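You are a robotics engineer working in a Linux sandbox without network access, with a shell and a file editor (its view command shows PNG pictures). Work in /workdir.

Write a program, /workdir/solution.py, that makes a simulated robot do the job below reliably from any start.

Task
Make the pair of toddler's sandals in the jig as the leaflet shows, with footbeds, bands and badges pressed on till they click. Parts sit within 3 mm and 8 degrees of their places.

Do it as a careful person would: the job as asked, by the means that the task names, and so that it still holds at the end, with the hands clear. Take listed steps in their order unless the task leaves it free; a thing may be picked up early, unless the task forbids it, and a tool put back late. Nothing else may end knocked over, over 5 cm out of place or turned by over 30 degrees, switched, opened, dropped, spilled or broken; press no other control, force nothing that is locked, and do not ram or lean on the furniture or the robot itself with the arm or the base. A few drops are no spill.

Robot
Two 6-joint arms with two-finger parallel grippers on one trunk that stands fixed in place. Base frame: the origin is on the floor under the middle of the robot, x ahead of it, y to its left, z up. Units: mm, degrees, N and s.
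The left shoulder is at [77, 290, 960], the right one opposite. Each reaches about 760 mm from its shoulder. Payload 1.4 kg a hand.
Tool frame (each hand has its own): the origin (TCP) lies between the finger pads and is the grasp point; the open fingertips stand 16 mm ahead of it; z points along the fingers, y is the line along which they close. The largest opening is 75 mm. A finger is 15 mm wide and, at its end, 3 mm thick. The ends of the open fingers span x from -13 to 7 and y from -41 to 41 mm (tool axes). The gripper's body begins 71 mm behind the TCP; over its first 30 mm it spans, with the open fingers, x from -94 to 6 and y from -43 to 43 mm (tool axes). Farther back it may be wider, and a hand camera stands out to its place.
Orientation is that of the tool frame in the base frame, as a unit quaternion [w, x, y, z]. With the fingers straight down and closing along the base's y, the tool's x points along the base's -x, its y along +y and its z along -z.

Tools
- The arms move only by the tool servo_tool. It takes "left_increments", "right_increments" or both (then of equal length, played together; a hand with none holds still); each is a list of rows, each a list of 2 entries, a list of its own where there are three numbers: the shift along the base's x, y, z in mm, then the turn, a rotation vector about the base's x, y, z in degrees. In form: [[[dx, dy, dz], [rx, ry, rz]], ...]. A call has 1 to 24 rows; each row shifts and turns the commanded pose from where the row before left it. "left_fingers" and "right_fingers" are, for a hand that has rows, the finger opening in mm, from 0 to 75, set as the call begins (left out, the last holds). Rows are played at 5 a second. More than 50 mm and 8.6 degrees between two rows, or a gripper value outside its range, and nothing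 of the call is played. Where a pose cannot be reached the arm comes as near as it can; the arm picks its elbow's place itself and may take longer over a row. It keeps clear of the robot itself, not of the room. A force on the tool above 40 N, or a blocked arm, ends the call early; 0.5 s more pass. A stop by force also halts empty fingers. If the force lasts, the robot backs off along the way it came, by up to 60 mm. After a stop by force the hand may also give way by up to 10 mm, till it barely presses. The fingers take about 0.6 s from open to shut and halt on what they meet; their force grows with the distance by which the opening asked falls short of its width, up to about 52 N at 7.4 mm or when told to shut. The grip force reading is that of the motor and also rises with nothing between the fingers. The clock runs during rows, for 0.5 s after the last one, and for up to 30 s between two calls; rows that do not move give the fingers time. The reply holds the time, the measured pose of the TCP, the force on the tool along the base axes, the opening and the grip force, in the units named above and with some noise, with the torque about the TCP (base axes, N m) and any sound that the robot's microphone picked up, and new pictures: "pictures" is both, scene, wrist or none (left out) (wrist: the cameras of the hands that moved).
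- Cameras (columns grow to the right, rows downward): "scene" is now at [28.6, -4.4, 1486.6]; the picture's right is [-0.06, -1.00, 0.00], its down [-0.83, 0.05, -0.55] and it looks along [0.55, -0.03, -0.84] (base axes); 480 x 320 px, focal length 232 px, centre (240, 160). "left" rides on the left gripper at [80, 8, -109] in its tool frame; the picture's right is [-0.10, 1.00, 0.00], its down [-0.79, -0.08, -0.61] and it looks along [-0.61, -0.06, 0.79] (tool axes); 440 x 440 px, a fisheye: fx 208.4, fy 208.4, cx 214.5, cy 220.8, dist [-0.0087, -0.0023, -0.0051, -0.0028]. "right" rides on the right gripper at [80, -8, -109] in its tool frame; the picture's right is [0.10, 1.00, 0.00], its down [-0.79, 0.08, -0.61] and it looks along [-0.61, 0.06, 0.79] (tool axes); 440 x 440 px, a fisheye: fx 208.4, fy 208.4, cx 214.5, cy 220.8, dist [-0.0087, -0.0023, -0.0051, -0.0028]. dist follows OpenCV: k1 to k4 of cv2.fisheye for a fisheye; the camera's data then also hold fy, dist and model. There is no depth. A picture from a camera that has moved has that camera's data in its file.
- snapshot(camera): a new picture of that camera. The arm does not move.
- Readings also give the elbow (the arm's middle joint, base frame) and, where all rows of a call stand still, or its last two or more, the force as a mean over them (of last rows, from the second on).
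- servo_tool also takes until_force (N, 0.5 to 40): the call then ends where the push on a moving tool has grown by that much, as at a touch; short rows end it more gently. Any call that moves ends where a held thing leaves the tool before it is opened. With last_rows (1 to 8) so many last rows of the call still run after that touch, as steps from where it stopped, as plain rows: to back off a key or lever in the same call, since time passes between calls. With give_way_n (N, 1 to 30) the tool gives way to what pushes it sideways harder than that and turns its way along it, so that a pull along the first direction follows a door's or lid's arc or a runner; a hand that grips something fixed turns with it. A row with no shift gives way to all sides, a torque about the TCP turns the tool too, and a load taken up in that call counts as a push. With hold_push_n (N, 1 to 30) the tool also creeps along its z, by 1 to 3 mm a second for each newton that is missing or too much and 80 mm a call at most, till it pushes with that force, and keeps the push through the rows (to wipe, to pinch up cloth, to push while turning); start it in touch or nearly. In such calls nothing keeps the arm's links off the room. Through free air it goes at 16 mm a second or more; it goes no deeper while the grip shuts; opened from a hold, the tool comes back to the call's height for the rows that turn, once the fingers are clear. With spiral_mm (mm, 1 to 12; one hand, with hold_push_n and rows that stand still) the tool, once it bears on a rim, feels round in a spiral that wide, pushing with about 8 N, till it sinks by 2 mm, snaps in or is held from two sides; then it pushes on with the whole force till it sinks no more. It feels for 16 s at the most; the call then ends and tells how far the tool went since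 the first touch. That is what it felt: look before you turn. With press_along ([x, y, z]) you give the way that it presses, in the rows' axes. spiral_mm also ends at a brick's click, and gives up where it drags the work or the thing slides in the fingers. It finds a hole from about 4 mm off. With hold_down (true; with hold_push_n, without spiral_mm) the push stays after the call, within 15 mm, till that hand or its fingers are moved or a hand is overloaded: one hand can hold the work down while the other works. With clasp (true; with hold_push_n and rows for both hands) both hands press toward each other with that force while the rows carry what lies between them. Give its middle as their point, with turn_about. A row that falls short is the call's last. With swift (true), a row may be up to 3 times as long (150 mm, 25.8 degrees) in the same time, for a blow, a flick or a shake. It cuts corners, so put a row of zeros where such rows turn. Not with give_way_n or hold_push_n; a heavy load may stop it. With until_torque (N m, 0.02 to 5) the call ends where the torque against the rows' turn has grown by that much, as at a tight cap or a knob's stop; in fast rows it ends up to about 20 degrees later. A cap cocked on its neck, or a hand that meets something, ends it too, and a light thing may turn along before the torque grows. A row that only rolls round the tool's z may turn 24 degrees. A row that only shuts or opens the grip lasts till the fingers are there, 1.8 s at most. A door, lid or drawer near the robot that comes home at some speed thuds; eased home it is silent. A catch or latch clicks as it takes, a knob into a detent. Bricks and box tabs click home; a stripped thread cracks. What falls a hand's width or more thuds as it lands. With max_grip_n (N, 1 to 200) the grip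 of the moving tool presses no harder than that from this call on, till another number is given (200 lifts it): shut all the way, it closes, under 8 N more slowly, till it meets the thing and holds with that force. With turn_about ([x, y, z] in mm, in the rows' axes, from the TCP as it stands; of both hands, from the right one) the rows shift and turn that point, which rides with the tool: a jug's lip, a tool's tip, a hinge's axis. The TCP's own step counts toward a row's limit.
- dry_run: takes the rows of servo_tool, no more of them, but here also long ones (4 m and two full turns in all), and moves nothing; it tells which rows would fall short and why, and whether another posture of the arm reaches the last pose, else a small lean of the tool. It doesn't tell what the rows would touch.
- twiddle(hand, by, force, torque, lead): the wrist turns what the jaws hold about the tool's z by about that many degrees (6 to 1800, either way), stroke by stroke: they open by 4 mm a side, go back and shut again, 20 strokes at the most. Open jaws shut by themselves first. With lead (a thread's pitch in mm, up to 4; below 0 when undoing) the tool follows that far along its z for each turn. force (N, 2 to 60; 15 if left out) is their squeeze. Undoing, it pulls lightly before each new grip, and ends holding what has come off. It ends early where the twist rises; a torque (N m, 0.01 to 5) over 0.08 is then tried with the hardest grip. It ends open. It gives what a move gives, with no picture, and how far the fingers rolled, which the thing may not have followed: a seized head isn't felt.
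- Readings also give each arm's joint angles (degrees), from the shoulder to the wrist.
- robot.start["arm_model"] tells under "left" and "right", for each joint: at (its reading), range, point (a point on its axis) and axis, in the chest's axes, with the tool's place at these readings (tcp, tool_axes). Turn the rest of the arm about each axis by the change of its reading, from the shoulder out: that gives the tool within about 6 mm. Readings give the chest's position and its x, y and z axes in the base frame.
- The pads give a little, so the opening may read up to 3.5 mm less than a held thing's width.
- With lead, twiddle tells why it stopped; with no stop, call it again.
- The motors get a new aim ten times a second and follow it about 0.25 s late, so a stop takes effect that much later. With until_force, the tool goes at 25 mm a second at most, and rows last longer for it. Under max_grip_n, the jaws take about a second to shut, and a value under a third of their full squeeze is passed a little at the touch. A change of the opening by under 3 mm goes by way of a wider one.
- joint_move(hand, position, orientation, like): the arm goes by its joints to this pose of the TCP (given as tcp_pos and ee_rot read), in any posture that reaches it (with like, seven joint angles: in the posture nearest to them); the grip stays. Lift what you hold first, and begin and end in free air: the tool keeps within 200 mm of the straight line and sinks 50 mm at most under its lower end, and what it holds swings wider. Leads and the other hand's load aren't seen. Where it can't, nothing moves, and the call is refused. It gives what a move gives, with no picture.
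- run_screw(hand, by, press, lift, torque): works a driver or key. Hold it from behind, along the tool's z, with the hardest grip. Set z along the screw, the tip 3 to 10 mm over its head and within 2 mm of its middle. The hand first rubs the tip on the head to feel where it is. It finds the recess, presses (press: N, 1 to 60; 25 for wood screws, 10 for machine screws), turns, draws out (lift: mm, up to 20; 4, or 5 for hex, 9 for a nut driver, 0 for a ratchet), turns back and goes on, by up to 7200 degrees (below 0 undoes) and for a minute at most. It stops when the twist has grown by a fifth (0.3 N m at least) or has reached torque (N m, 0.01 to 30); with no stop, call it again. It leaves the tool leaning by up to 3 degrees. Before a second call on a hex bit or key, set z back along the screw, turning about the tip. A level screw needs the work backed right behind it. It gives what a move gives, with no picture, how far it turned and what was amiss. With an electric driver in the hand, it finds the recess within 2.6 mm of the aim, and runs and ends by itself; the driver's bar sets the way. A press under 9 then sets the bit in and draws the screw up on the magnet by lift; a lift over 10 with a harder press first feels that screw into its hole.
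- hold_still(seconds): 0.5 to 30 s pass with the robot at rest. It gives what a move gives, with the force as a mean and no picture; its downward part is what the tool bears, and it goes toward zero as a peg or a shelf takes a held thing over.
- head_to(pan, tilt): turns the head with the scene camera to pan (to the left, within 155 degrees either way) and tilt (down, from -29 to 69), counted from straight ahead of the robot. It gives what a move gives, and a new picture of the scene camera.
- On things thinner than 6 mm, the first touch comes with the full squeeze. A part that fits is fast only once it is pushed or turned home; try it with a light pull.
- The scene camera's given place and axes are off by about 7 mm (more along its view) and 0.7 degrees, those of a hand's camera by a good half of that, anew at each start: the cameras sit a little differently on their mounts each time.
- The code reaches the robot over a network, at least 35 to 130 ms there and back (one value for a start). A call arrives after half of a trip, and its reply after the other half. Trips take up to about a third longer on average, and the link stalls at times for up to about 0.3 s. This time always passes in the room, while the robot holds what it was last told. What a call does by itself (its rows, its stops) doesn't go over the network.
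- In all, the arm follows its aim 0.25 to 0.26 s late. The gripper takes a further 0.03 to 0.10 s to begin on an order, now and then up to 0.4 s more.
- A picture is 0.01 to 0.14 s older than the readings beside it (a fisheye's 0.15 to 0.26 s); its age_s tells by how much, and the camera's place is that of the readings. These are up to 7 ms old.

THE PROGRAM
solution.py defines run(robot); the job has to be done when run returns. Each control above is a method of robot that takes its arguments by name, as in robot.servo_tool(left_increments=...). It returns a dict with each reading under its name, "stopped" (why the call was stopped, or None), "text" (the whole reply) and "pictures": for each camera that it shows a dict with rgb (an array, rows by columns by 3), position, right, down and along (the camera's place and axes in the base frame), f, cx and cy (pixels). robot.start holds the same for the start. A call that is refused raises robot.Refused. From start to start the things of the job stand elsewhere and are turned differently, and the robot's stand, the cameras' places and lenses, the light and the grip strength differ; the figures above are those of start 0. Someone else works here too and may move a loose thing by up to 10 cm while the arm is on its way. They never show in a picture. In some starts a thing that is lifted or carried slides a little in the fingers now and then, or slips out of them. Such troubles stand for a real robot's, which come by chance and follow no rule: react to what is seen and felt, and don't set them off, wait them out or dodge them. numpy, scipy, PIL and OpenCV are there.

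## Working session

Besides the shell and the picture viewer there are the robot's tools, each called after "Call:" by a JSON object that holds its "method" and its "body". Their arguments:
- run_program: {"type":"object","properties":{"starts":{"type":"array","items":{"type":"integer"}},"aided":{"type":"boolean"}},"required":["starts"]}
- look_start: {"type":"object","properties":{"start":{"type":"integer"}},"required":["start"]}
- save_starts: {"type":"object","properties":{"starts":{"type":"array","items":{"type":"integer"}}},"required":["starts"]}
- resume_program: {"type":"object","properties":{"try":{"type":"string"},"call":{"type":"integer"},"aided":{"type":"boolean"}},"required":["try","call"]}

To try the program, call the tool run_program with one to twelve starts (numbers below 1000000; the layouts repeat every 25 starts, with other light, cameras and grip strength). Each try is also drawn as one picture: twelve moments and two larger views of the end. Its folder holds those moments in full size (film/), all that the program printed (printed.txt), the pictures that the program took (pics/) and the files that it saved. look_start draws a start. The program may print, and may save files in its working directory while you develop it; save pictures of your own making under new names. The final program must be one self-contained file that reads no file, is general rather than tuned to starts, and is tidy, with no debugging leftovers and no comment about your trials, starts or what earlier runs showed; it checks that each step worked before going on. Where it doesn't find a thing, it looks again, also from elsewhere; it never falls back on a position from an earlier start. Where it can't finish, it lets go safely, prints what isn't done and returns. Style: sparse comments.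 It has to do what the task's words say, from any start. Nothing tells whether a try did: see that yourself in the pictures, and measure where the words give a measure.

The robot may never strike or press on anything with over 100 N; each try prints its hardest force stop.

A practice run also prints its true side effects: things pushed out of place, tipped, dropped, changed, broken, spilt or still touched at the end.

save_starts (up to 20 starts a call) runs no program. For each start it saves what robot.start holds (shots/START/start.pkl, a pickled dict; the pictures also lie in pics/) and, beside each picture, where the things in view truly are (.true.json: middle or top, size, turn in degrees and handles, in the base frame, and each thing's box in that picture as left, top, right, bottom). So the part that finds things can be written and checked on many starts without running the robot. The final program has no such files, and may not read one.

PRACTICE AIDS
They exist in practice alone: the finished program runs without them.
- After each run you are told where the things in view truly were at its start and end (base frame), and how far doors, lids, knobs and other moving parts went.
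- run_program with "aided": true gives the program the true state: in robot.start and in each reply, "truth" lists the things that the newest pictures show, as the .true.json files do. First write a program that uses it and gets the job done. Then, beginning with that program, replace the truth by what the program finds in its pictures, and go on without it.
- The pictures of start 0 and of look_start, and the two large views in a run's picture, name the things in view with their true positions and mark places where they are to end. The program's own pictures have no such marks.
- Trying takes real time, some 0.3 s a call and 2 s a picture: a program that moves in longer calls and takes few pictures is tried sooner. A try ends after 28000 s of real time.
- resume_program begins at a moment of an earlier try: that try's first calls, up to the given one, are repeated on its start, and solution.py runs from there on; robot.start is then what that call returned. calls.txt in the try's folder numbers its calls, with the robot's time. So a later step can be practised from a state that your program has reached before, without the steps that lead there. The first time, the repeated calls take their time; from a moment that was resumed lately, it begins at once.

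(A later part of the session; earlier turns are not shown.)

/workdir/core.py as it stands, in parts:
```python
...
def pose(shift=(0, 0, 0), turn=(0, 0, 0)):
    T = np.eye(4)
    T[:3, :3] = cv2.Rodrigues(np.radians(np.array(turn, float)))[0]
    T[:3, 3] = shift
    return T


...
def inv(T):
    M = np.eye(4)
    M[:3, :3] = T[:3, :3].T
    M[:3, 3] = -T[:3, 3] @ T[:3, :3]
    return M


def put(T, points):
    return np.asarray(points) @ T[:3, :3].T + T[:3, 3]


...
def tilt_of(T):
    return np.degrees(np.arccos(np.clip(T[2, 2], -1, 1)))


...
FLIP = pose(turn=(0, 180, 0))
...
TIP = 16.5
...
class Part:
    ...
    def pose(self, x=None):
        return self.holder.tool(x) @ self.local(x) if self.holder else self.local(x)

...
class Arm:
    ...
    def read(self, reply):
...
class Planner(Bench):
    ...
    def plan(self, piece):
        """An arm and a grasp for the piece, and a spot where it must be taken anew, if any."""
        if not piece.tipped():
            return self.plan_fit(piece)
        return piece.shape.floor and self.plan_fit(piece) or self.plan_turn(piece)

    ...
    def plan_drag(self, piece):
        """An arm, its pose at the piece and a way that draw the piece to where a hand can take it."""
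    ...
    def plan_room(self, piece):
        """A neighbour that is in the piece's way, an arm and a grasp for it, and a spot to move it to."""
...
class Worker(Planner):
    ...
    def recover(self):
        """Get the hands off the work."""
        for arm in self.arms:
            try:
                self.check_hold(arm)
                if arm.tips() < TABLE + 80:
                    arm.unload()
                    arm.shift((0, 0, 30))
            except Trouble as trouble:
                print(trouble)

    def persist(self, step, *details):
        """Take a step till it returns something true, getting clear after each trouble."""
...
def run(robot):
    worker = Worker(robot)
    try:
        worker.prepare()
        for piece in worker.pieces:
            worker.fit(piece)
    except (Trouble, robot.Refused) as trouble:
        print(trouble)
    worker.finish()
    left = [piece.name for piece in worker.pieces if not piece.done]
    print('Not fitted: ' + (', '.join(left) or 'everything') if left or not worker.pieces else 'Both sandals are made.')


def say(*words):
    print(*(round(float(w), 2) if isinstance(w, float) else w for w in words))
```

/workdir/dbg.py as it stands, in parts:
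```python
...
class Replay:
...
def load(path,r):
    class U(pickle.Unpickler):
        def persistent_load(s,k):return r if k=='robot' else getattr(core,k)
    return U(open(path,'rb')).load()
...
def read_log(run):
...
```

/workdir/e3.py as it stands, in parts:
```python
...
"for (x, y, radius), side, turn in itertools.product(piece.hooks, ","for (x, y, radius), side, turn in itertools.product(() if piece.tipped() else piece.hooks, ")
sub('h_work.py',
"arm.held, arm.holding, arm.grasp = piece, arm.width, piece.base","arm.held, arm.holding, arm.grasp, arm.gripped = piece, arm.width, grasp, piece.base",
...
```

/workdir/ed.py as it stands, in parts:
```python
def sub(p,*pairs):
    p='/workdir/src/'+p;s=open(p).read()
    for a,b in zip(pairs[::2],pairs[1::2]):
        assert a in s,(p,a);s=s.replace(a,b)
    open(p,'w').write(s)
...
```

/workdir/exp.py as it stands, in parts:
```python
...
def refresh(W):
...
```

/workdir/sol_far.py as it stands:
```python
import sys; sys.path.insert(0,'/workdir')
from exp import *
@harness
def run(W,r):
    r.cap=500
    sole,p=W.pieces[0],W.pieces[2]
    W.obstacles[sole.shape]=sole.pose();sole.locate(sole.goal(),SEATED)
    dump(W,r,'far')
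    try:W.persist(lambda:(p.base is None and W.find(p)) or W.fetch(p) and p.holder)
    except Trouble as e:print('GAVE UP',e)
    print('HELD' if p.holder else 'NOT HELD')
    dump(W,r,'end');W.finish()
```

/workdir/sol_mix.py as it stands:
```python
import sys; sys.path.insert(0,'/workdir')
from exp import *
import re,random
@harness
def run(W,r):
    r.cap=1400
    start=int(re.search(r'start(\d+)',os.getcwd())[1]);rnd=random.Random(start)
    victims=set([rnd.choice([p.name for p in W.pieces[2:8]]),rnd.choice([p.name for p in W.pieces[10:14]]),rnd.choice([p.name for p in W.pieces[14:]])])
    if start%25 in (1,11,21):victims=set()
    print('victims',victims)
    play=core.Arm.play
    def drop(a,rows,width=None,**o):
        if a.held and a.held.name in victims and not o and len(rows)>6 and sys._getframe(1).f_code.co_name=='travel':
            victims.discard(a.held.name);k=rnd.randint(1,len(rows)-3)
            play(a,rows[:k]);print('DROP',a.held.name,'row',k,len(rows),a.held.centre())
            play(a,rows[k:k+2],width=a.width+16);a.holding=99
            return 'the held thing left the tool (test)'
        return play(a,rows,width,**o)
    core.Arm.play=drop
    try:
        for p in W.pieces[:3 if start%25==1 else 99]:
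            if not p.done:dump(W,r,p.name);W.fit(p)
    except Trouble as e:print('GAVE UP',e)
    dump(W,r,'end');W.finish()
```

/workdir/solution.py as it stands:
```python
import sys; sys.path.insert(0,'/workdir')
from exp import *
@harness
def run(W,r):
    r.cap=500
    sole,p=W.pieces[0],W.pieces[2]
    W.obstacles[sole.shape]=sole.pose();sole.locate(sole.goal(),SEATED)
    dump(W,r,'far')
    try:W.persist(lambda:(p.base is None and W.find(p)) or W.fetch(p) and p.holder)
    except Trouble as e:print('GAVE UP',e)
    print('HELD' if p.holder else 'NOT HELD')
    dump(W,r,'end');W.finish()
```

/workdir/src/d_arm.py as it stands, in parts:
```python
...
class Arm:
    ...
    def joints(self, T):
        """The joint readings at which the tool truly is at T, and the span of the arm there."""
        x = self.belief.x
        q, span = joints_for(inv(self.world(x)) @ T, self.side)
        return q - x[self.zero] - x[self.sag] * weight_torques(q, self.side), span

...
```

```bash
cd /workdir && for s in 1 26 51 76 101 126; do echo == $s; grep -c ^survey runs/037_start$s/out.txt; tail -4 runs/037_start$s/out.txt | cut -c1-150| head -3; done; grep ^survey runs/037_start1/out.txt; grep -B2 -A10 Traceback runs/037_start1/out.txt | head -20; grep ^survey runs/036_start276/out.txt | head -16
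```

```text
== 1
16
    pivot = PINCH if self.holder else self.base[:3, 3]
                                      ~~~~~~~~~^^^^^^^
TypeError: 'NoneType' object is not subscriptable
== 26
16
    pivot = PINCH if self.holder else self.base[:3, 3]
                                      ~~~~~~~~~^^^^^^^
TypeError: 'NoneType' object is not subscriptable
== 51
16
    pivot = PINCH if self.holder else self.base[:3, 3]
                                      ~~~~~~~~~^^^^^^^
TypeError: 'NoneType' object is not subscriptable
== 76
16
    pivot = PINCH if self.holder else self.base[:3, 3]
                                      ~~~~~~~~~^^^^^^^
TypeError: 'NoneType' object is not subscriptable
== 101
16
    pivot = PINCH if self.holder else self.base[:3, 3]
                                      ~~~~~~~~~^^^^^^^
TypeError: 'NoneType' object is not subscriptable
== 126
16
    pivot = PINCH if self.holder else self.base[:3, 3]
                                      ~~~~~~~~~^^^^^^^
TypeError: 'NoneType' object is not subscriptable
survey left sole 0.95 [520.52 430.7  740.  ] -170.0
survey left heel cushion 0.94 [462.63 572.34 740.  ] 0.0
survey left footbed 0.97 [624.83 559.85 740.  ] 2.0
survey left high band 0.92 [303.32 399.57 740.  ] 32.0
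survey left star badge 1.17 [319.47 227.75 751.  ] 70.0
survey right flower badge 0.91 [322.16 288.83 751.  ] 0.0
survey right sole 0.89 [512.36  45.57 740.  ] 0.0
survey right low band 0.91 [326.91 123.86 740.  ] 39.0
survey right heel cushion 0.93 [ 387.5  -219.35  740.  ] 0.0
survey right footbed 0.95 [414.36 -82.58 740.  ] -15.0
survey right squeaker 0.84 [589.22 117.72 740.  ] 0.0
survey left low band 0.85 [331.42 572.79 740.  ] 58.0
survey right light module 0.91 [359.98  39.29 739.7 ] 3.0
survey left light module 0.92 [702.34 684.32 739.7 ] 34.0
survey left squeaker 0.81 [650.84 396.61 740.  ] 0.0
survey right high band 0.77 [646.26 -56.47 740.  ] 38.0
== checkpoint 50 far
confirm left light module 0.85 [698.81 682.71 747.69] tint (np.float64(1.0), np.float32(0.95747787))
Traceback (most recent call last):
  File "/workdir/exp.py", line 28, in run
    body(W,r)
    ~~~~^^^^^
  File "solution.py", line 9, in run
    try:W.persist(lambda:(p.base is None and W.find(p)) or W.fetch(p) and p.holder)
        ~~~~~~~~~^^^^^^^^^^^^^^^^^^^^^^^^^^^^^^^^^^^^^^^^^^^^^^^^^^^^^^^^^^^^^^^^^^
  File "/workdir/core.py", line 2031, in persist
    if step(*details):
       ~~~~^^^^^^^^^^
  File "solution.py", line 9, in <lambda>
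survey left sole 0.95 [501.97 438.06 740.  ] -168.0 0.87
survey left footbed 0.97 [600.95 564.54 740.  ] 3.0 0.91
survey left heel cushion 0.95 [439.13 575.67 740.  ] 0.0 0.93
survey right flower badge 0.93 [307.83 291.14 751.  ] -1.0 0.0
survey right sole 0.9 [499.23  52.32 740.  ] 1.0 0.86
survey left star badge 1.18 [306.61 230.99 751.  ] 0.0 0.77
survey left high band 0.91 [287.99 402.2  740.  ] 33.0 0.79
survey right squeaker 0.87 [578.48 125.35 740.  ] 0.0 0.86
survey right heel cushion 0.92 [ 381.15 -213.5   740.  ] 0.0 0.9
survey right low band 0.9 [314.   126.22 740.  ] 37.0 0.87
survey right footbed 0.96 [407.84 -77.22 740.  ] -14.0 0.89
survey right light module 0.93 [350.14  43.3  739.7 ] 2.0 0.92
survey left low band 0.86 [310.84 575.53 740.  ] 62.0 0.77
survey left light module 0.92 [676.86 691.12 739.7 ] 23.0 0.9
survey left squeaker 0.84 [631.44 405.67 740.  ] 0.0 0.84
survey right high band 0.75 [643.06 -49.17 740.  ] 34.0 0.75
```

```bash
cd /workdir && sed -i 's/sole.locate(sole.goal(),SEATED)/sole.locate(sole.goal(),SEATED);sole.done=sole.covered=True/' sol_far.py && cp sol_far.py solution.py && cat > t66.py <<'E'
from dbg import *
import exp
L,base=read_log(sys.argv[1]);r=Replay(L);W=load(sorted(glob.glob(read_log.dir+'/ck_*'))[0],r);exp.refresh(W)
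p=W.pieces[2];W.pieces[0].done=True
for W.margin in (5,2.5,1.2):
    t=time.time();print(W.plan(p),W.plan_room(p));s=W.plan_drag(p)
    if s:print(W.margin,round(tilt_of(s[1]@FLIP)),put(inv(p.pose()),put(s[1],(0,0,TIP))),s[2],s[0].joints(s[1]),time.time()-t)
E
for s in 1 26 51; do OMP_NUM_THREADS=1 python3 t66.py 037_$s; done
```

```text
[] None
5 58 [22.86  0.   10.7 ] [-63.84 -43.06   0.  ] (array([-36.37,  85.07,  39.69,  -9.21,  90.18,  92.39]), np.float64(502.7841879256424)) 1.1044669151306152
[] None
2.5 52 [18.69 -6.8  10.7 ] [-99.46 -24.8    0.  ] (array([-32.15,  84.47,  35.33,   2.88,  77.79, -97.57]), np.float64(506.87154705853055)) 1.208582878112793
[] None
1.2 52 [16.84 -6.13 10.7 ] [-97.18 -24.23   0.  ] (array([-32.2 ,  83.47,  37.44,   1.79,  77.75, -97.6 ]), np.float64(504.98935789231564)) 1.2425575256347656
[] None
5 52 [22.86  0.   10.7 ] [-96.17 -46.91   0.  ] (array([-29.78,  85.79,  32.8 ,   2.85,  88.03, -89.25]), np.float64(509.35880201477056)) 1.2513840198516846
[] None
2.5 52 [18.9  0.  10.7] [-92.13 -44.93   0.  ] (array([-29.81,  83.51,  37.57,   0.37,  88.01, -89.26]), np.float64(505.4267607503562)) 1.2903573513031006
[] None
1.2 52 [16.93  0.   10.7 ] [-90.02 -43.91   0.  ] (array([-29.82,  82.53,  39.63,  -0.7 ,  88.  , -89.27]), np.float64(503.4608750797305)) 1.2937896251678467
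[] None
5 52 [23.34 -8.5  10.7 ] [-102.32  -31.28    0.  ] (array([-31.53,  80.92,  42.39,  -1.36,  80.53, -95.3 ]), np.float64(500.545930502963)) 1.241826057434082
[] None
2.5 52 [18.69 -6.8  10.7 ] [-98.02 -29.97   0.  ] (array([-31.64,  78.99,  46.46,  -3.47,  80.44, -95.37]), np.float64(495.7553784814213)) 1.3404946327209473
[] None
1.2 52 [16.84 -6.13 10.7 ] [-95.78 -29.28   0.  ] (array([-31.68,  78.29,  47.95,  -4.25,  80.41, -95.4 ]), np.float64(493.839924836119)) 1.4167516231536865
```

Call:
{"method": "run_program", "body": {"starts": [1,26,51,76,101], "aided": true}}

```text
start 1: the program ran to its end; ended at 360 s after 167 calls; force stops 0; side effects: none; picture: runs/038_start1/film.png
truly, at the start (base frame, mm): left sandal sole middle [513.0, 429.0, 752.0], turned 102.0 degrees; heel cushion middle [443.0, 563.0, 748.0], turned 20.0 degrees; squeaker middle [637.0, 397.0, 748.0], turned -105.0 degrees; light module middle [679.0, 683.0, 748.0], turned 120.0 degrees; right sandal sole middle [504.0, 45.0, 752.0], turned -90.0 degrees; heel cushion middle [389.0, -223.0, 748.0], turned 87.0 degrees; squeaker middle [588.0, 118.0, 748.0], turned -4.0 degrees; light module middle [361.0, 35.0, 748.0], turned -86.0 degrees; left sandal footbed middle [600.0, 555.0, 747.0], turned -86.0 degrees; orange low sandal band middle [315.0, 561.0, 763.0], turned 150.0 degrees; teal high sandal band middle [293.0, 390.0, 769.0], turned -54.0 degrees; yellow star badge middle [315.0, 219.0, 759.0], turned -90.0 degrees; right sandal footbed middle [408.0, -87.0, 747.0], turned -102.0 degrees; teal low sandal band middle [325.0, 116.0, 763.0], turned -51.0 degrees; orange high sandal band middle [650.0, -54.0, 769.0], turned -56.0 degrees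; purple flower badge middle [315.0, 280.0, 759.0], turned -90.0 degrees
truly, at the end (base frame, mm): left sandal sole middle [513.0, 429.0, 752.0], turned 102.0 degrees; heel cushion middle [443.0, 563.0, 748.0], turned 20.0 degrees; light module middle [392.0, 471.0, 748.0], turned 92.0 degrees; right sandal sole middle [504.0, 45.0, 752.0], turned -90.0 degrees; heel cushion middle [389.0, -223.0, 748.0], turned 87.0 degrees; squeaker middle [588.0, 118.0, 748.0], turned -4.0 degrees; light module middle [361.0, 35.0, 748.0], turned -86.0 degrees; left sandal footbed middle [600.0, 555.0, 747.0], turned -86.0 degrees; orange low sandal band middle [315.0, 561.0, 763.0], turned 150.0 degrees; teal high sandal band middle [293.0, 390.0, 769.0], turned -54.0 degrees; right sandal footbed middle [408.0, -87.0, 747.0], turned -102.0 degrees; teal low sandal band middle [325.0, 116.0, 763.0], turned -51.0 degrees; orange high sandal band middle [650.0, -54.0, 769.0], turned -56.0 degrees; purple flower badge middle [315.0, 280.0, 759.0], turned -90.0 degrees; spare sealer arm middle [300.0, -662.0, 776.0], turned -90.0 degrees; timer module middle [327.0, -400.0, 757.0], turned -90.0 degrees

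start 26: the program ran to its end; ended at 210 s after 94 calls; force stops 0; side effects: none; picture: runs/038_start26/film.png
truly, at the start (base frame, mm): left sandal sole middle [513.0, 429.0, 752.0], turned 102.0 degrees; heel cushion middle [443.0, 563.0, 748.0], turned 20.0 degrees; light module middle [679.0, 683.0, 748.0], turned 120.0 degrees; right sandal sole middle [504.0, 45.0, 752.0], turned -90.0 degrees; heel cushion middle [389.0, -223.0, 748.0], turned 87.0 degrees; squeaker middle [588.0, 118.0, 748.0], turned -4.0 degrees; light module middle [361.0, 35.0, 748.0], turned -86.0 degrees; left sandal footbed middle [600.0, 555.0, 747.0], turned -86.0 degrees; orange low sandal band middle [315.0, 561.0, 763.0], turned 150.0 degrees; teal high sandal band middle [293.0, 390.0, 769.0], turned -54.0 degrees; yellow star badge middle [315.0, 219.0, 759.0], turned -90.0 degrees; right sandal footbed middle [408.0, -87.0, 747.0], turned -102.0 degrees; teal low sandal band middle [325.0, 116.0, 763.0], turned -51.0 degrees; orange high sandal band middle [650.0, -54.0, 769.0], turned -56.0 degrees; purple flower badge middle [315.0, 280.0, 759.0], turned -90.0 degrees; sealer handle middle [330.0, -300.0, 751.0], turned -90.0 degrees
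truly, at the end (base frame, mm): left sandal sole middle [513.0, 429.0, 752.0], turned 102.0 degrees; heel cushion middle [443.0, 563.0, 748.0], turned 20.0 degrees; light module middle [412.0, 469.0, 748.0], turned -150.0 degrees; right sandal sole middle [504.0, 45.0, 752.0], turned -90.0 degrees; heel cushion middle [389.0, -223.0, 748.0], turned 87.0 degrees; light module middle [361.0, 35.0, 748.0], turned -86.0 degrees; left sandal footbed middle [600.0, 555.0, 747.0], turned -86.0 degrees; orange low sandal band middle [315.0, 561.0, 763.0], turned 150.0 degrees; teal high sandal band middle [293.0, 390.0, 769.0], turned -54.0 degrees; right sandal footbed middle [408.0, -87.0, 747.0], turned -102.0 degrees; teal low sandal band middle [325.0, 116.0, 763.0], turned -51.0 degrees; orange high sandal band middle [650.0, -54.0, 769.0], turned -56.0 degrees; timer module middle [327.0, -400.0, 757.0], turned -90.0 degrees; spare sealer arm middle [300.0, -662.0, 776.0], turned -90.0 degrees; insulating bar middle [390.0, -660.0, 765.0], turned -90.0 degrees; sealer handle middle [330.0, -300.0, 751.0], turned -90.0 degrees

start 51: the program ran to its end; ended at 283 s after 130 calls; force stops 1, the hardest at 40 N; side effects: none; picture: runs/038_start51/film.png
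truly, at the start (base frame, mm): left sandal sole middle [513.0, 429.0, 752.0], turned 102.0 degrees; heel cushion middle [443.0, 563.0, 748.0], turned 20.0 degrees; light module middle [679.0, 683.0, 748.0], turned 120.0 degrees; right sandal sole middle [504.0, 45.0, 752.0], turned -90.0 degrees; heel cushion middle [389.0, -223.0, 748.0], turned 87.0 degrees; squeaker middle [588.0, 118.0, 748.0], turned -4.0 degrees; light module middle [361.0, 35.0, 748.0], turned -86.0 degrees; left sandal footbed middle [600.0, 555.0, 747.0], turned -86.0 degrees; orange low sandal band middle [315.0, 561.0, 763.0], turned 150.0 degrees; teal high sandal band middle [293.0, 390.0, 769.0], turned -54.0 degrees; yellow star badge middle [315.0, 219.0, 759.0], turned -90.0 degrees; right sandal footbed middle [408.0, -87.0, 747.0], turned -102.0 degrees; teal low sandal band middle [325.0, 116.0, 763.0], turned -51.0 degrees; orange high sandal band middle [650.0, -54.0, 769.0], turned -56.0 degrees; purple flower badge middle [315.0, 280.0, 759.0], turned -90.0 degrees; sealer handle middle [330.0, -300.0, 751.0], turned -90.0 degrees
truly, at the end (base frame, mm): left sandal sole middle [542.0, 440.0, 752.0], turned 102.0 degrees; heel cushion middle [443.0, 563.0, 748.0], turned 20.0 degrees; light module middle [399.0, 468.0, 748.0], turned 91.0 degrees; right sandal sole middle [504.0, 45.0, 752.0], turned -90.0 degrees; heel cushion middle [389.0, -223.0, 748.0], turned 87.0 degrees; squeaker middle [588.0, 118.0, 748.0], turned -4.0 degrees; light module middle [361.0, 35.0, 748.0], turned -86.0 degrees; left sandal footbed middle [600.0, 555.0, 747.0], turned -86.0 degrees; orange low sandal band middle [315.0, 561.0, 763.0], turned 150.0 degrees; teal high sandal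 band middle [293.0, 390.0, 769.0], turned -54.0 degrees; yellow star badge middle [315.0, 219.0, 759.0], turned -90.0 degrees; right sandal footbed middle [408.0, -87.0, 747.0], turned -102.0 degrees; teal low sandal band middle [325.0, 116.0, 763.0], turned -51.0 degrees; orange high sandal band middle [650.0, -54.0, 769.0], turned -56.0 degrees; purple flower badge middle [315.0, 280.0, 759.0], turned -90.0 degrees; spare sealer arm middle [300.0, -662.0, 776.0], turned -90.0 degrees

start 76: the program ran to its end; ended at 277 s after 129 calls; force stops 0; side effects: none; picture: runs/038_start76/film.png
truly, at the start (base frame, mm): left sandal sole middle [513.0, 429.0, 752.0], turned 102.0 degrees; heel cushion middle [443.0, 563.0, 748.0], turned 20.0 degrees; light module middle [679.0, 683.0, 748.0], turned 120.0 degrees; right sandal sole middle [504.0, 45.0, 752.0], turned -90.0 degrees; heel cushion middle [389.0, -223.0, 748.0], turned 87.0 degrees; squeaker middle [588.0, 118.0, 748.0], turned -4.0 degrees; light module middle [361.0, 35.0, 748.0], turned -86.0 degrees; left sandal footbed middle [600.0, 555.0, 747.0], turned -86.0 degrees; orange low sandal band middle [315.0, 561.0, 763.0], turned 150.0 degrees; teal high sandal band middle [293.0, 390.0, 769.0], turned -54.0 degrees; yellow star badge middle [315.0, 219.0, 759.0], turned -90.0 degrees; right sandal footbed middle [408.0, -87.0, 747.0], turned -102.0 degrees; teal low sandal band middle [325.0, 116.0, 763.0], turned -51.0 degrees; orange high sandal band middle [650.0, -54.0, 769.0], turned -56.0 degrees; purple flower badge middle [315.0, 280.0, 759.0], turned -90.0 degrees; sealer handle middle [330.0, -300.0, 751.0], turned -90.0 degrees
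truly, at the end (base frame, mm): left sandal sole middle [513.0, 429.0, 752.0], turned 102.0 degrees; heel cushion middle [443.0, 563.0, 748.0], turned 20.0 degrees; light module middle [391.0, 449.0, 748.0], turned 89.0 degrees; right sandal sole middle [504.0, 45.0, 752.0], turned -90.0 degrees; heel cushion middle [389.0, -223.0, 748.0], turned 87.0 degrees; squeaker middle [588.0, 118.0, 748.0], turned -4.0 degrees; light module middle [361.0, 35.0, 748.0], turned -86.0 degrees; left sandal footbed middle [600.0, 555.0, 747.0], turned -86.0 degrees; orange low sandal band middle [315.0, 561.0, 763.0], turned 150.0 degrees; teal high sandal band middle [293.0, 390.0, 769.0], turned -54.0 degrees; yellow star badge middle [315.0, 219.0, 759.0], turned -90.0 degrees; right sandal footbed middle [408.0, -87.0, 747.0], turned -102.0 degrees; teal low sandal band middle [325.0, 116.0, 763.0], turned -51.0 degrees; orange high sandal band middle [650.0, -54.0, 769.0], turned -56.0 degrees; purple flower badge middle [315.0, 280.0, 759.0], turned -90.0 degrees; spare sealer arm middle [300.0, -662.0, 776.0], turned -90.0 degrees

start 101: the program ran to its end; ended at 265 s after 125 calls; force stops 0; side effects: none; picture: runs/038_start101/film.png
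truly, at the start (base frame, mm): left sandal sole middle [513.0, 429.0, 752.0], turned 102.0 degrees; heel cushion middle [443.0, 563.0, 748.0], turned 20.0 degrees; squeaker middle [637.0, 397.0, 748.0], turned -105.0 degrees; light module middle [679.0, 683.0, 748.0], turned 120.0 degrees; right sandal sole middle [504.0, 45.0, 752.0], turned -90.0 degrees; heel cushion middle [389.0, -223.0, 748.0], turned 87.0 degrees; squeaker middle [588.0, 118.0, 748.0], turned -4.0 degrees; light module middle [361.0, 35.0, 748.0], turned -86.0 degrees; left sandal footbed middle [600.0, 555.0, 747.0], turned -86.0 degrees; orange low sandal band middle [315.0, 561.0, 763.0], turned 150.0 degrees; teal high sandal band middle [293.0, 390.0, 769.0], turned -54.0 degrees; yellow star badge middle [315.0, 219.0, 759.0], turned -90.0 degrees; right sandal footbed middle [408.0, -87.0, 747.0], turned -102.0 degrees; teal low sandal band middle [325.0, 116.0, 763.0], turned -51.0 degrees; orange high sandal band middle [650.0, -54.0, 769.0], turned -56.0 degrees; purple flower badge middle [315.0, 280.0, 759.0], turned -90.0 degrees
truly, at the end (base frame, mm): left sandal sole middle [513.0, 429.0, 752.0], turned 102.0 degrees; heel cushion middle [443.0, 563.0, 748.0], turned 20.0 degrees; light module middle [393.0, 489.0, 748.0], turned 91.0 degrees; right sandal sole middle [504.0, 45.0, 752.0], turned -90.0 degrees; heel cushion middle [389.0, -223.0, 748.0], turned 87.0 degrees; squeaker middle [588.0, 118.0, 748.0], turned -4.0 degrees; light module middle [361.0, 35.0, 748.0], turned -86.0 degrees; left sandal footbed middle [600.0, 555.0, 747.0], turned -86.0 degrees; orange low sandal band middle [315.0, 561.0, 763.0], turned 150.0 degrees; teal high sandal band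 middle [293.0, 390.0, 769.0], turned -54.0 degrees; yellow star badge middle [315.0, 219.0, 759.0], turned -90.0 degrees; right sandal footbed middle [408.0, -87.0, 747.0], turned -102.0 degrees; teal low sandal band middle [325.0, 116.0, 763.0], turned -51.0 degrees; orange high sandal band middle [650.0, -54.0, 769.0], turned -56.0 degrees; purple flower badge middle [315.0, 280.0, 759.0], turned -90.0 degrees; spare sealer arm middle [300.0, -662.0, 776.0], turned -90.0 degrees
```

```bash
cd /workdir && for s in 1 26 51 76 101; do echo == $s; grep -E "^(drag|hooked|the |hunt.*True|plan |HELD|NOT|   #.*40 N)" runs/038_start$s/out.txt | uniq | sed 's/left light module/M/; s/  */ /g' | cut -c1-130 | head -30; done
```

```text
== 1
drag M left [-95.22 -48.81 0. ] [614.21 640.66 739.69] 27.13 [-37.97 85.74 38.34 -8.08 82.91 87.89]
hooked [1.6 1.2 1.7] 750.93 [ 0.17 -0.51 -0.5 0.14 0.38 -0.03]
dragged [ 3.2 1.9 -2.7] 745.5
hunt M 4 True 0.89 0.84 [700.38 685.11 747.7 ] 27.5 [696.18 682.44 750.8 ] [0.95 0.32 0. ]
drag M left [-94.05 -51.02 0. ] [616.9 640.21 739.99] 28.47 [-37.59 86.32 37.15 -7.32 84.48 88.77]
hooked [-3.8 -3. 2. ] 750.93 [-1.35 0.85 -0.22 0.06 0.08 -0.02]
dragged [ 2.7 2.5 -2. ] 744.22
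hunt M 4 True 0.73 0.73 [697.8 684.22 747.7 ] 89.5 [684.34 676.63 758.1 ] [0.1 1. 0. ]
drag M left [-63.81 -43.1 0. ] [650.5 651.96 740.01] 94.03 [-36.23 89.07 36.03 -14.16 90.45 92.5 ]
the M has been moved
drag M left [-94.02 -51.09 0. ] [620.36 641.11 739.69] 28.52 [-37.38 88.37 32.85 -5.07 84.82 88.86]
hooked [-12.7 -9. 4.7] 750.62 [-1.72 -0.63 -0.03 -0.25 0.65 -0.07]
dragged [ 3. 2.4 -1.5] 743.51
hunt M 4 True 0.89 0.84 [700.99 685.56 747.7 ] 29.0 [696.24 683.33 750.8 ] [0.84 0.54 0. ]
drag M left [-95.7 -47.86 0. ] [619.97 644.53 740. ] 26.57 [-37.89 88.11 37.97 -14.86 82.36 88.25]
hooked [-5.1 -3.9 2.6] 751.71 [-1.84 0.16 -0.89 -0.1 0.32 0.15]
dragged [ 3. 1.6 -0.7] 755.84
hunt M 4 True 0.81 0.79 [615.33 650.36 747.7 ] 7.5 [610.39 647.5 750.8 ] [0.98 0.22 0. ]
plan M left 40 29.6 5 (array([401.75, 475.99, 740. ]), 0, 0)
plan M left 12 29.6 5 False
HELD
== 26
drag M left [-92.57 -53.66 0. ] [605.95 629.01 739.7 ] 30.11 [-37.68 85.15 39.18 -9. 84.63 88.94]
hooked [-3.5 -2.9 3.2] 750.24 [-0.66 0.18 0.28 -0.11 0.62 0.03]
dragged [ 3.1 1.5 -0.4] 753.54
hunt M 4 True 0.84 0.86 [609.76 628.33 747.7 ] 37.0 [607.19 626.08 750.8 ] [0.85 0.53 0. ]
plan M left 34 29.6 5 False
HELD
== 51
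drag M left [-94.75 -49.71 0. ] [607.71 635.22 739.69] 27.69 [-37.99 83.76 42.41 -10.41 83.33 88.15]
 # 58 stopped in row 7 (left hand): the force on the tool passed its limit at 40 N (the readings are from after the stop)
hooked [-15.7 -12. 4.2] 758.41 [-7.63 -4.68 -7.07 -1.34 3.53 -0.11]
dragged [ 2.9 2.4 -2.5] 759.02
hunt M 4 True 0.88 0.83 [696.96 681.98 747.7 ] 21.5 [693.88 680.73 750.8 ] [0.94 0.34 0. ]
drag M left [-97.91 -43.17 0. ] [610.62 643.42 739.99] 23.8 [-29.97 86.62 31.46 3.69 87. -89.82]
the M needs another grasp
drag M left [-96.31 -46.62 0. ] [616.99 643.93 739.95] 25.85 [-38.25 89.67 35.21 -13.69 81.01 88.17]
hooked [-6.3 -3.9 3.4] 752.84 [-2.76 -1.02 -1.93 -0.32 0.92 0.08]
dragged [3. 2. 0.1] 757.42
hunt M 4 True 0.85 0.86 [627.78 650.8 747.7 ] 31.0 [624.86 649.34 750.8 ] [0.87 0.48 0. ]
plan M left 40 29.6 5 (array([397.76, 472.4 , 740. ]), 0, 0)
plan M left 12 29.6 5 False
HELD
== 76
drag M left [-93.15 -52.65 0. ] [600.39 652.83 739.7 ] 29.48 [-38.07 84.25 41.12 -9.68 82.9 87.72]
hooked [-6.1 -4.9 2.8] 749.9 [-1.38 -1.56 0.59 -0.14 0.45 0.08]
dragged [ 2.1 1.8 -1.8] 742.01
hunt M 4 True 0.84 0.81 [683.43 699.23 747.7 ] 23.0 [681.81 697.85 750.8 ] [0.91 0.41 0. ]
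drag M left [-96.18 -46.88 0. ] [601.77 657.95 740. ] 25.99 [-29.85 85.39 33.68 2.61 87.16 -90. ]
the M needs another grasp
drag M left [-93.59 -51.87 0. ] [609.15 658.96 739.91] 29.01 [-38.04 88.62 37.17 -14.66 82.06 88.45]
hooked [2.7 1.8 0.9] 752.78 [-2.08 -0.63 -1.93 -0.46 0.74 0.18]
dragged [ 3.3 1.4 -0.4] 755.57
hunt M 4 True 0.82 0.81 [607.18 657.4 747.7 ] 17.0 [604.37 654.42 750.8 ] [0.89 0.46 0. ]
plan M left 40 29.6 5 (array([397.28, 501.48, 740. ]), 0, 0)
plan M left 12 29.6 5 False
HELD
== 101
drag M left [-94.84 -49.54 0. ] [598.29 638.45 739.7 ] 27.58 [-38.17 81.99 45.77 -12.19 82.37 87.44]
hooked [ 5.7 3. -1.8] 750.53 [-1.81 -0.75 -0.02 -0.23 0.5 0.1 ]
dragged [ 3.4 0.6 -3.1] 742.92
hunt M 4 True 0.93 0.85 [687.7 688.35 747.7 ] 32.5 [683.42 684.74 750.8 ] [0.91 0.41 0. ]
drag M left [-91.37 -55.69 0. ] [608.88 639.84 740. ] 31.36 [-37.27 84.97 39.96 -9.21 86.3 90.14]
hooked [-6.9 -3.7 2.7] 749.87 [-1.04 -0.54 0.92 -0.08 0.45 0.04]
dragged [ 2.5 2.5 -0.5] 754.5
hunt M 4 True 0.91 0.86 [623.79 645.84 747.7 ] 29.5 [619.84 644.41 750.8 ] [0.83 0.55 0. ]
plan M left 40 29.6 5 (array([397.06, 494. , 740. ]), 0, 0)
plan M left 12 29.6 5 False
HELD
```

```bash
cd /workdir && python3 - <<'E'
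from ed import *
sub('h_work.py',"""            except Trouble as trouble:
                print(trouble)
                self.failures +=""","""            except (Trouble, ValueError, StopIteration, cv2.error) as trouble:
                print(trouble)
                self.failures +=""",
"""                try:
                    step()
                except Trouble as trouble:
""","""                try:
                    step()
                except Exception as trouble:
""",
"""    except (Trouble, robot.Refused) as trouble:
        print(trouble)
""","""    except Exception as trouble:
        print(trouble)
""")
E
cat > final.py <<'E'
import re,ast,subprocess
subprocess.run(['python3','/workdir/build.py'])
s=open('/workdir/core.py').read()
s=s[:s.index('\n\ndef say(')]
s=''.join(l for l in s.splitlines(True) if not l.lstrip().startswith('say('))
assert 'say(' not in s
t=ast.parse(s)
names=[n.id for n in ast.walk(t) if isinstance(n,ast.Name)]+[n.attr for n in ast.walk(t) if isinstance(n,ast.Attribute)]
loads={n.id for n in ast.walk(t) if isinstance(n,ast.Name) and isinstance(n.ctx,ast.Load)}|{n.attr for n in ast.walk(t) if isinstance(n,ast.Attribute) and isinstance(n.ctx,ast.Load)}
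print('unused',sorted(set(names)-loads),[n.name for n in ast.walk(t) if isinstance(n,(ast.FunctionDef,ast.ClassDef)) and n.name not in loads])
for f in ast.walk(t):
    if isinstance(f,ast.FunctionDef):
        l={n.id for n in ast.walk(f) if isinstance(n,ast.Name) and isinstance(n.ctx,ast.Load)}
        u=({a.arg for a in f.args.args}|{n.id for n in ast.walk(f) if isinstance(n,ast.Name)})-l-{'self','_'}
        if u:print(f.name,u)
print('long',[(i+1,len(l)) for i,l in enumerate(s.splitlines()) if len(l)>132],len(s.splitlines()))
open('/workdir/sol_final.py','w').write(s)
E
python3 final.py; grep -n "#" sol_final.py | grep -v -- "-----"
```

```text
unused ['_'] ['run']
long [(1169, 135)] 2052
361:# The outline of a finger as its camera sees it, from the pad's far edge round the tip to its back.
372:# hue, its half width, least and greatest saturation
414:                # Where the red channel clips, a colour is paler and more yellow.
452:            # A sheen bleaches a stripe across a band.
483:            # Shadow and gloss take a face's colour away; there any clear edge will do.
510:        # A top face that is seen edge-on mirrors what lies behind it.
751:    # The last two unknowns take up how much blur widens outlines and shaded edges.
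797:            # The first joint has play: the link trails its motor.
928:        # The big joints slow down before they stop, or the links would swing on and be thrown across the play.
1219:        # The leaflet's stand is what hides the bench behind the jig.
1346:                    # The badges stand side by side in their holder.
1487:        # A piece that stays put in the hand looks the same each time, so only its first picture counts.
1496:            # The outline of a small piece tells next to nothing of its distance and its tilt.
1544:        # A badge is best kept turned as its holder has it.
1619:        # The wrist yields when leaning fingers press down.
1623:        # A badge cannot stand on the bench.
1730:        # Of the poses that look alike, keep the one that the grasp was chosen for.
1748:            # A picture tells little about how far off a small thing is, so the fingertips feel for the bench.
1761:            # The arm may creep on while the fingers close.
1769:        # The pads centre the piece and square it up; it keeps its place along them.
1833:        # With the arm stretched out, friction swamps the force reading, so the fingers sink by a set way.
1871:            # A picture tells least along its line of sight, so that is where the piece is tried.
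1901:                # It sticks in its support and has lifted that along.
```

```bash
cd /workdir && cp -r src src_038 && cp sol_mix.py solution.py
```

```text
(no output)
```

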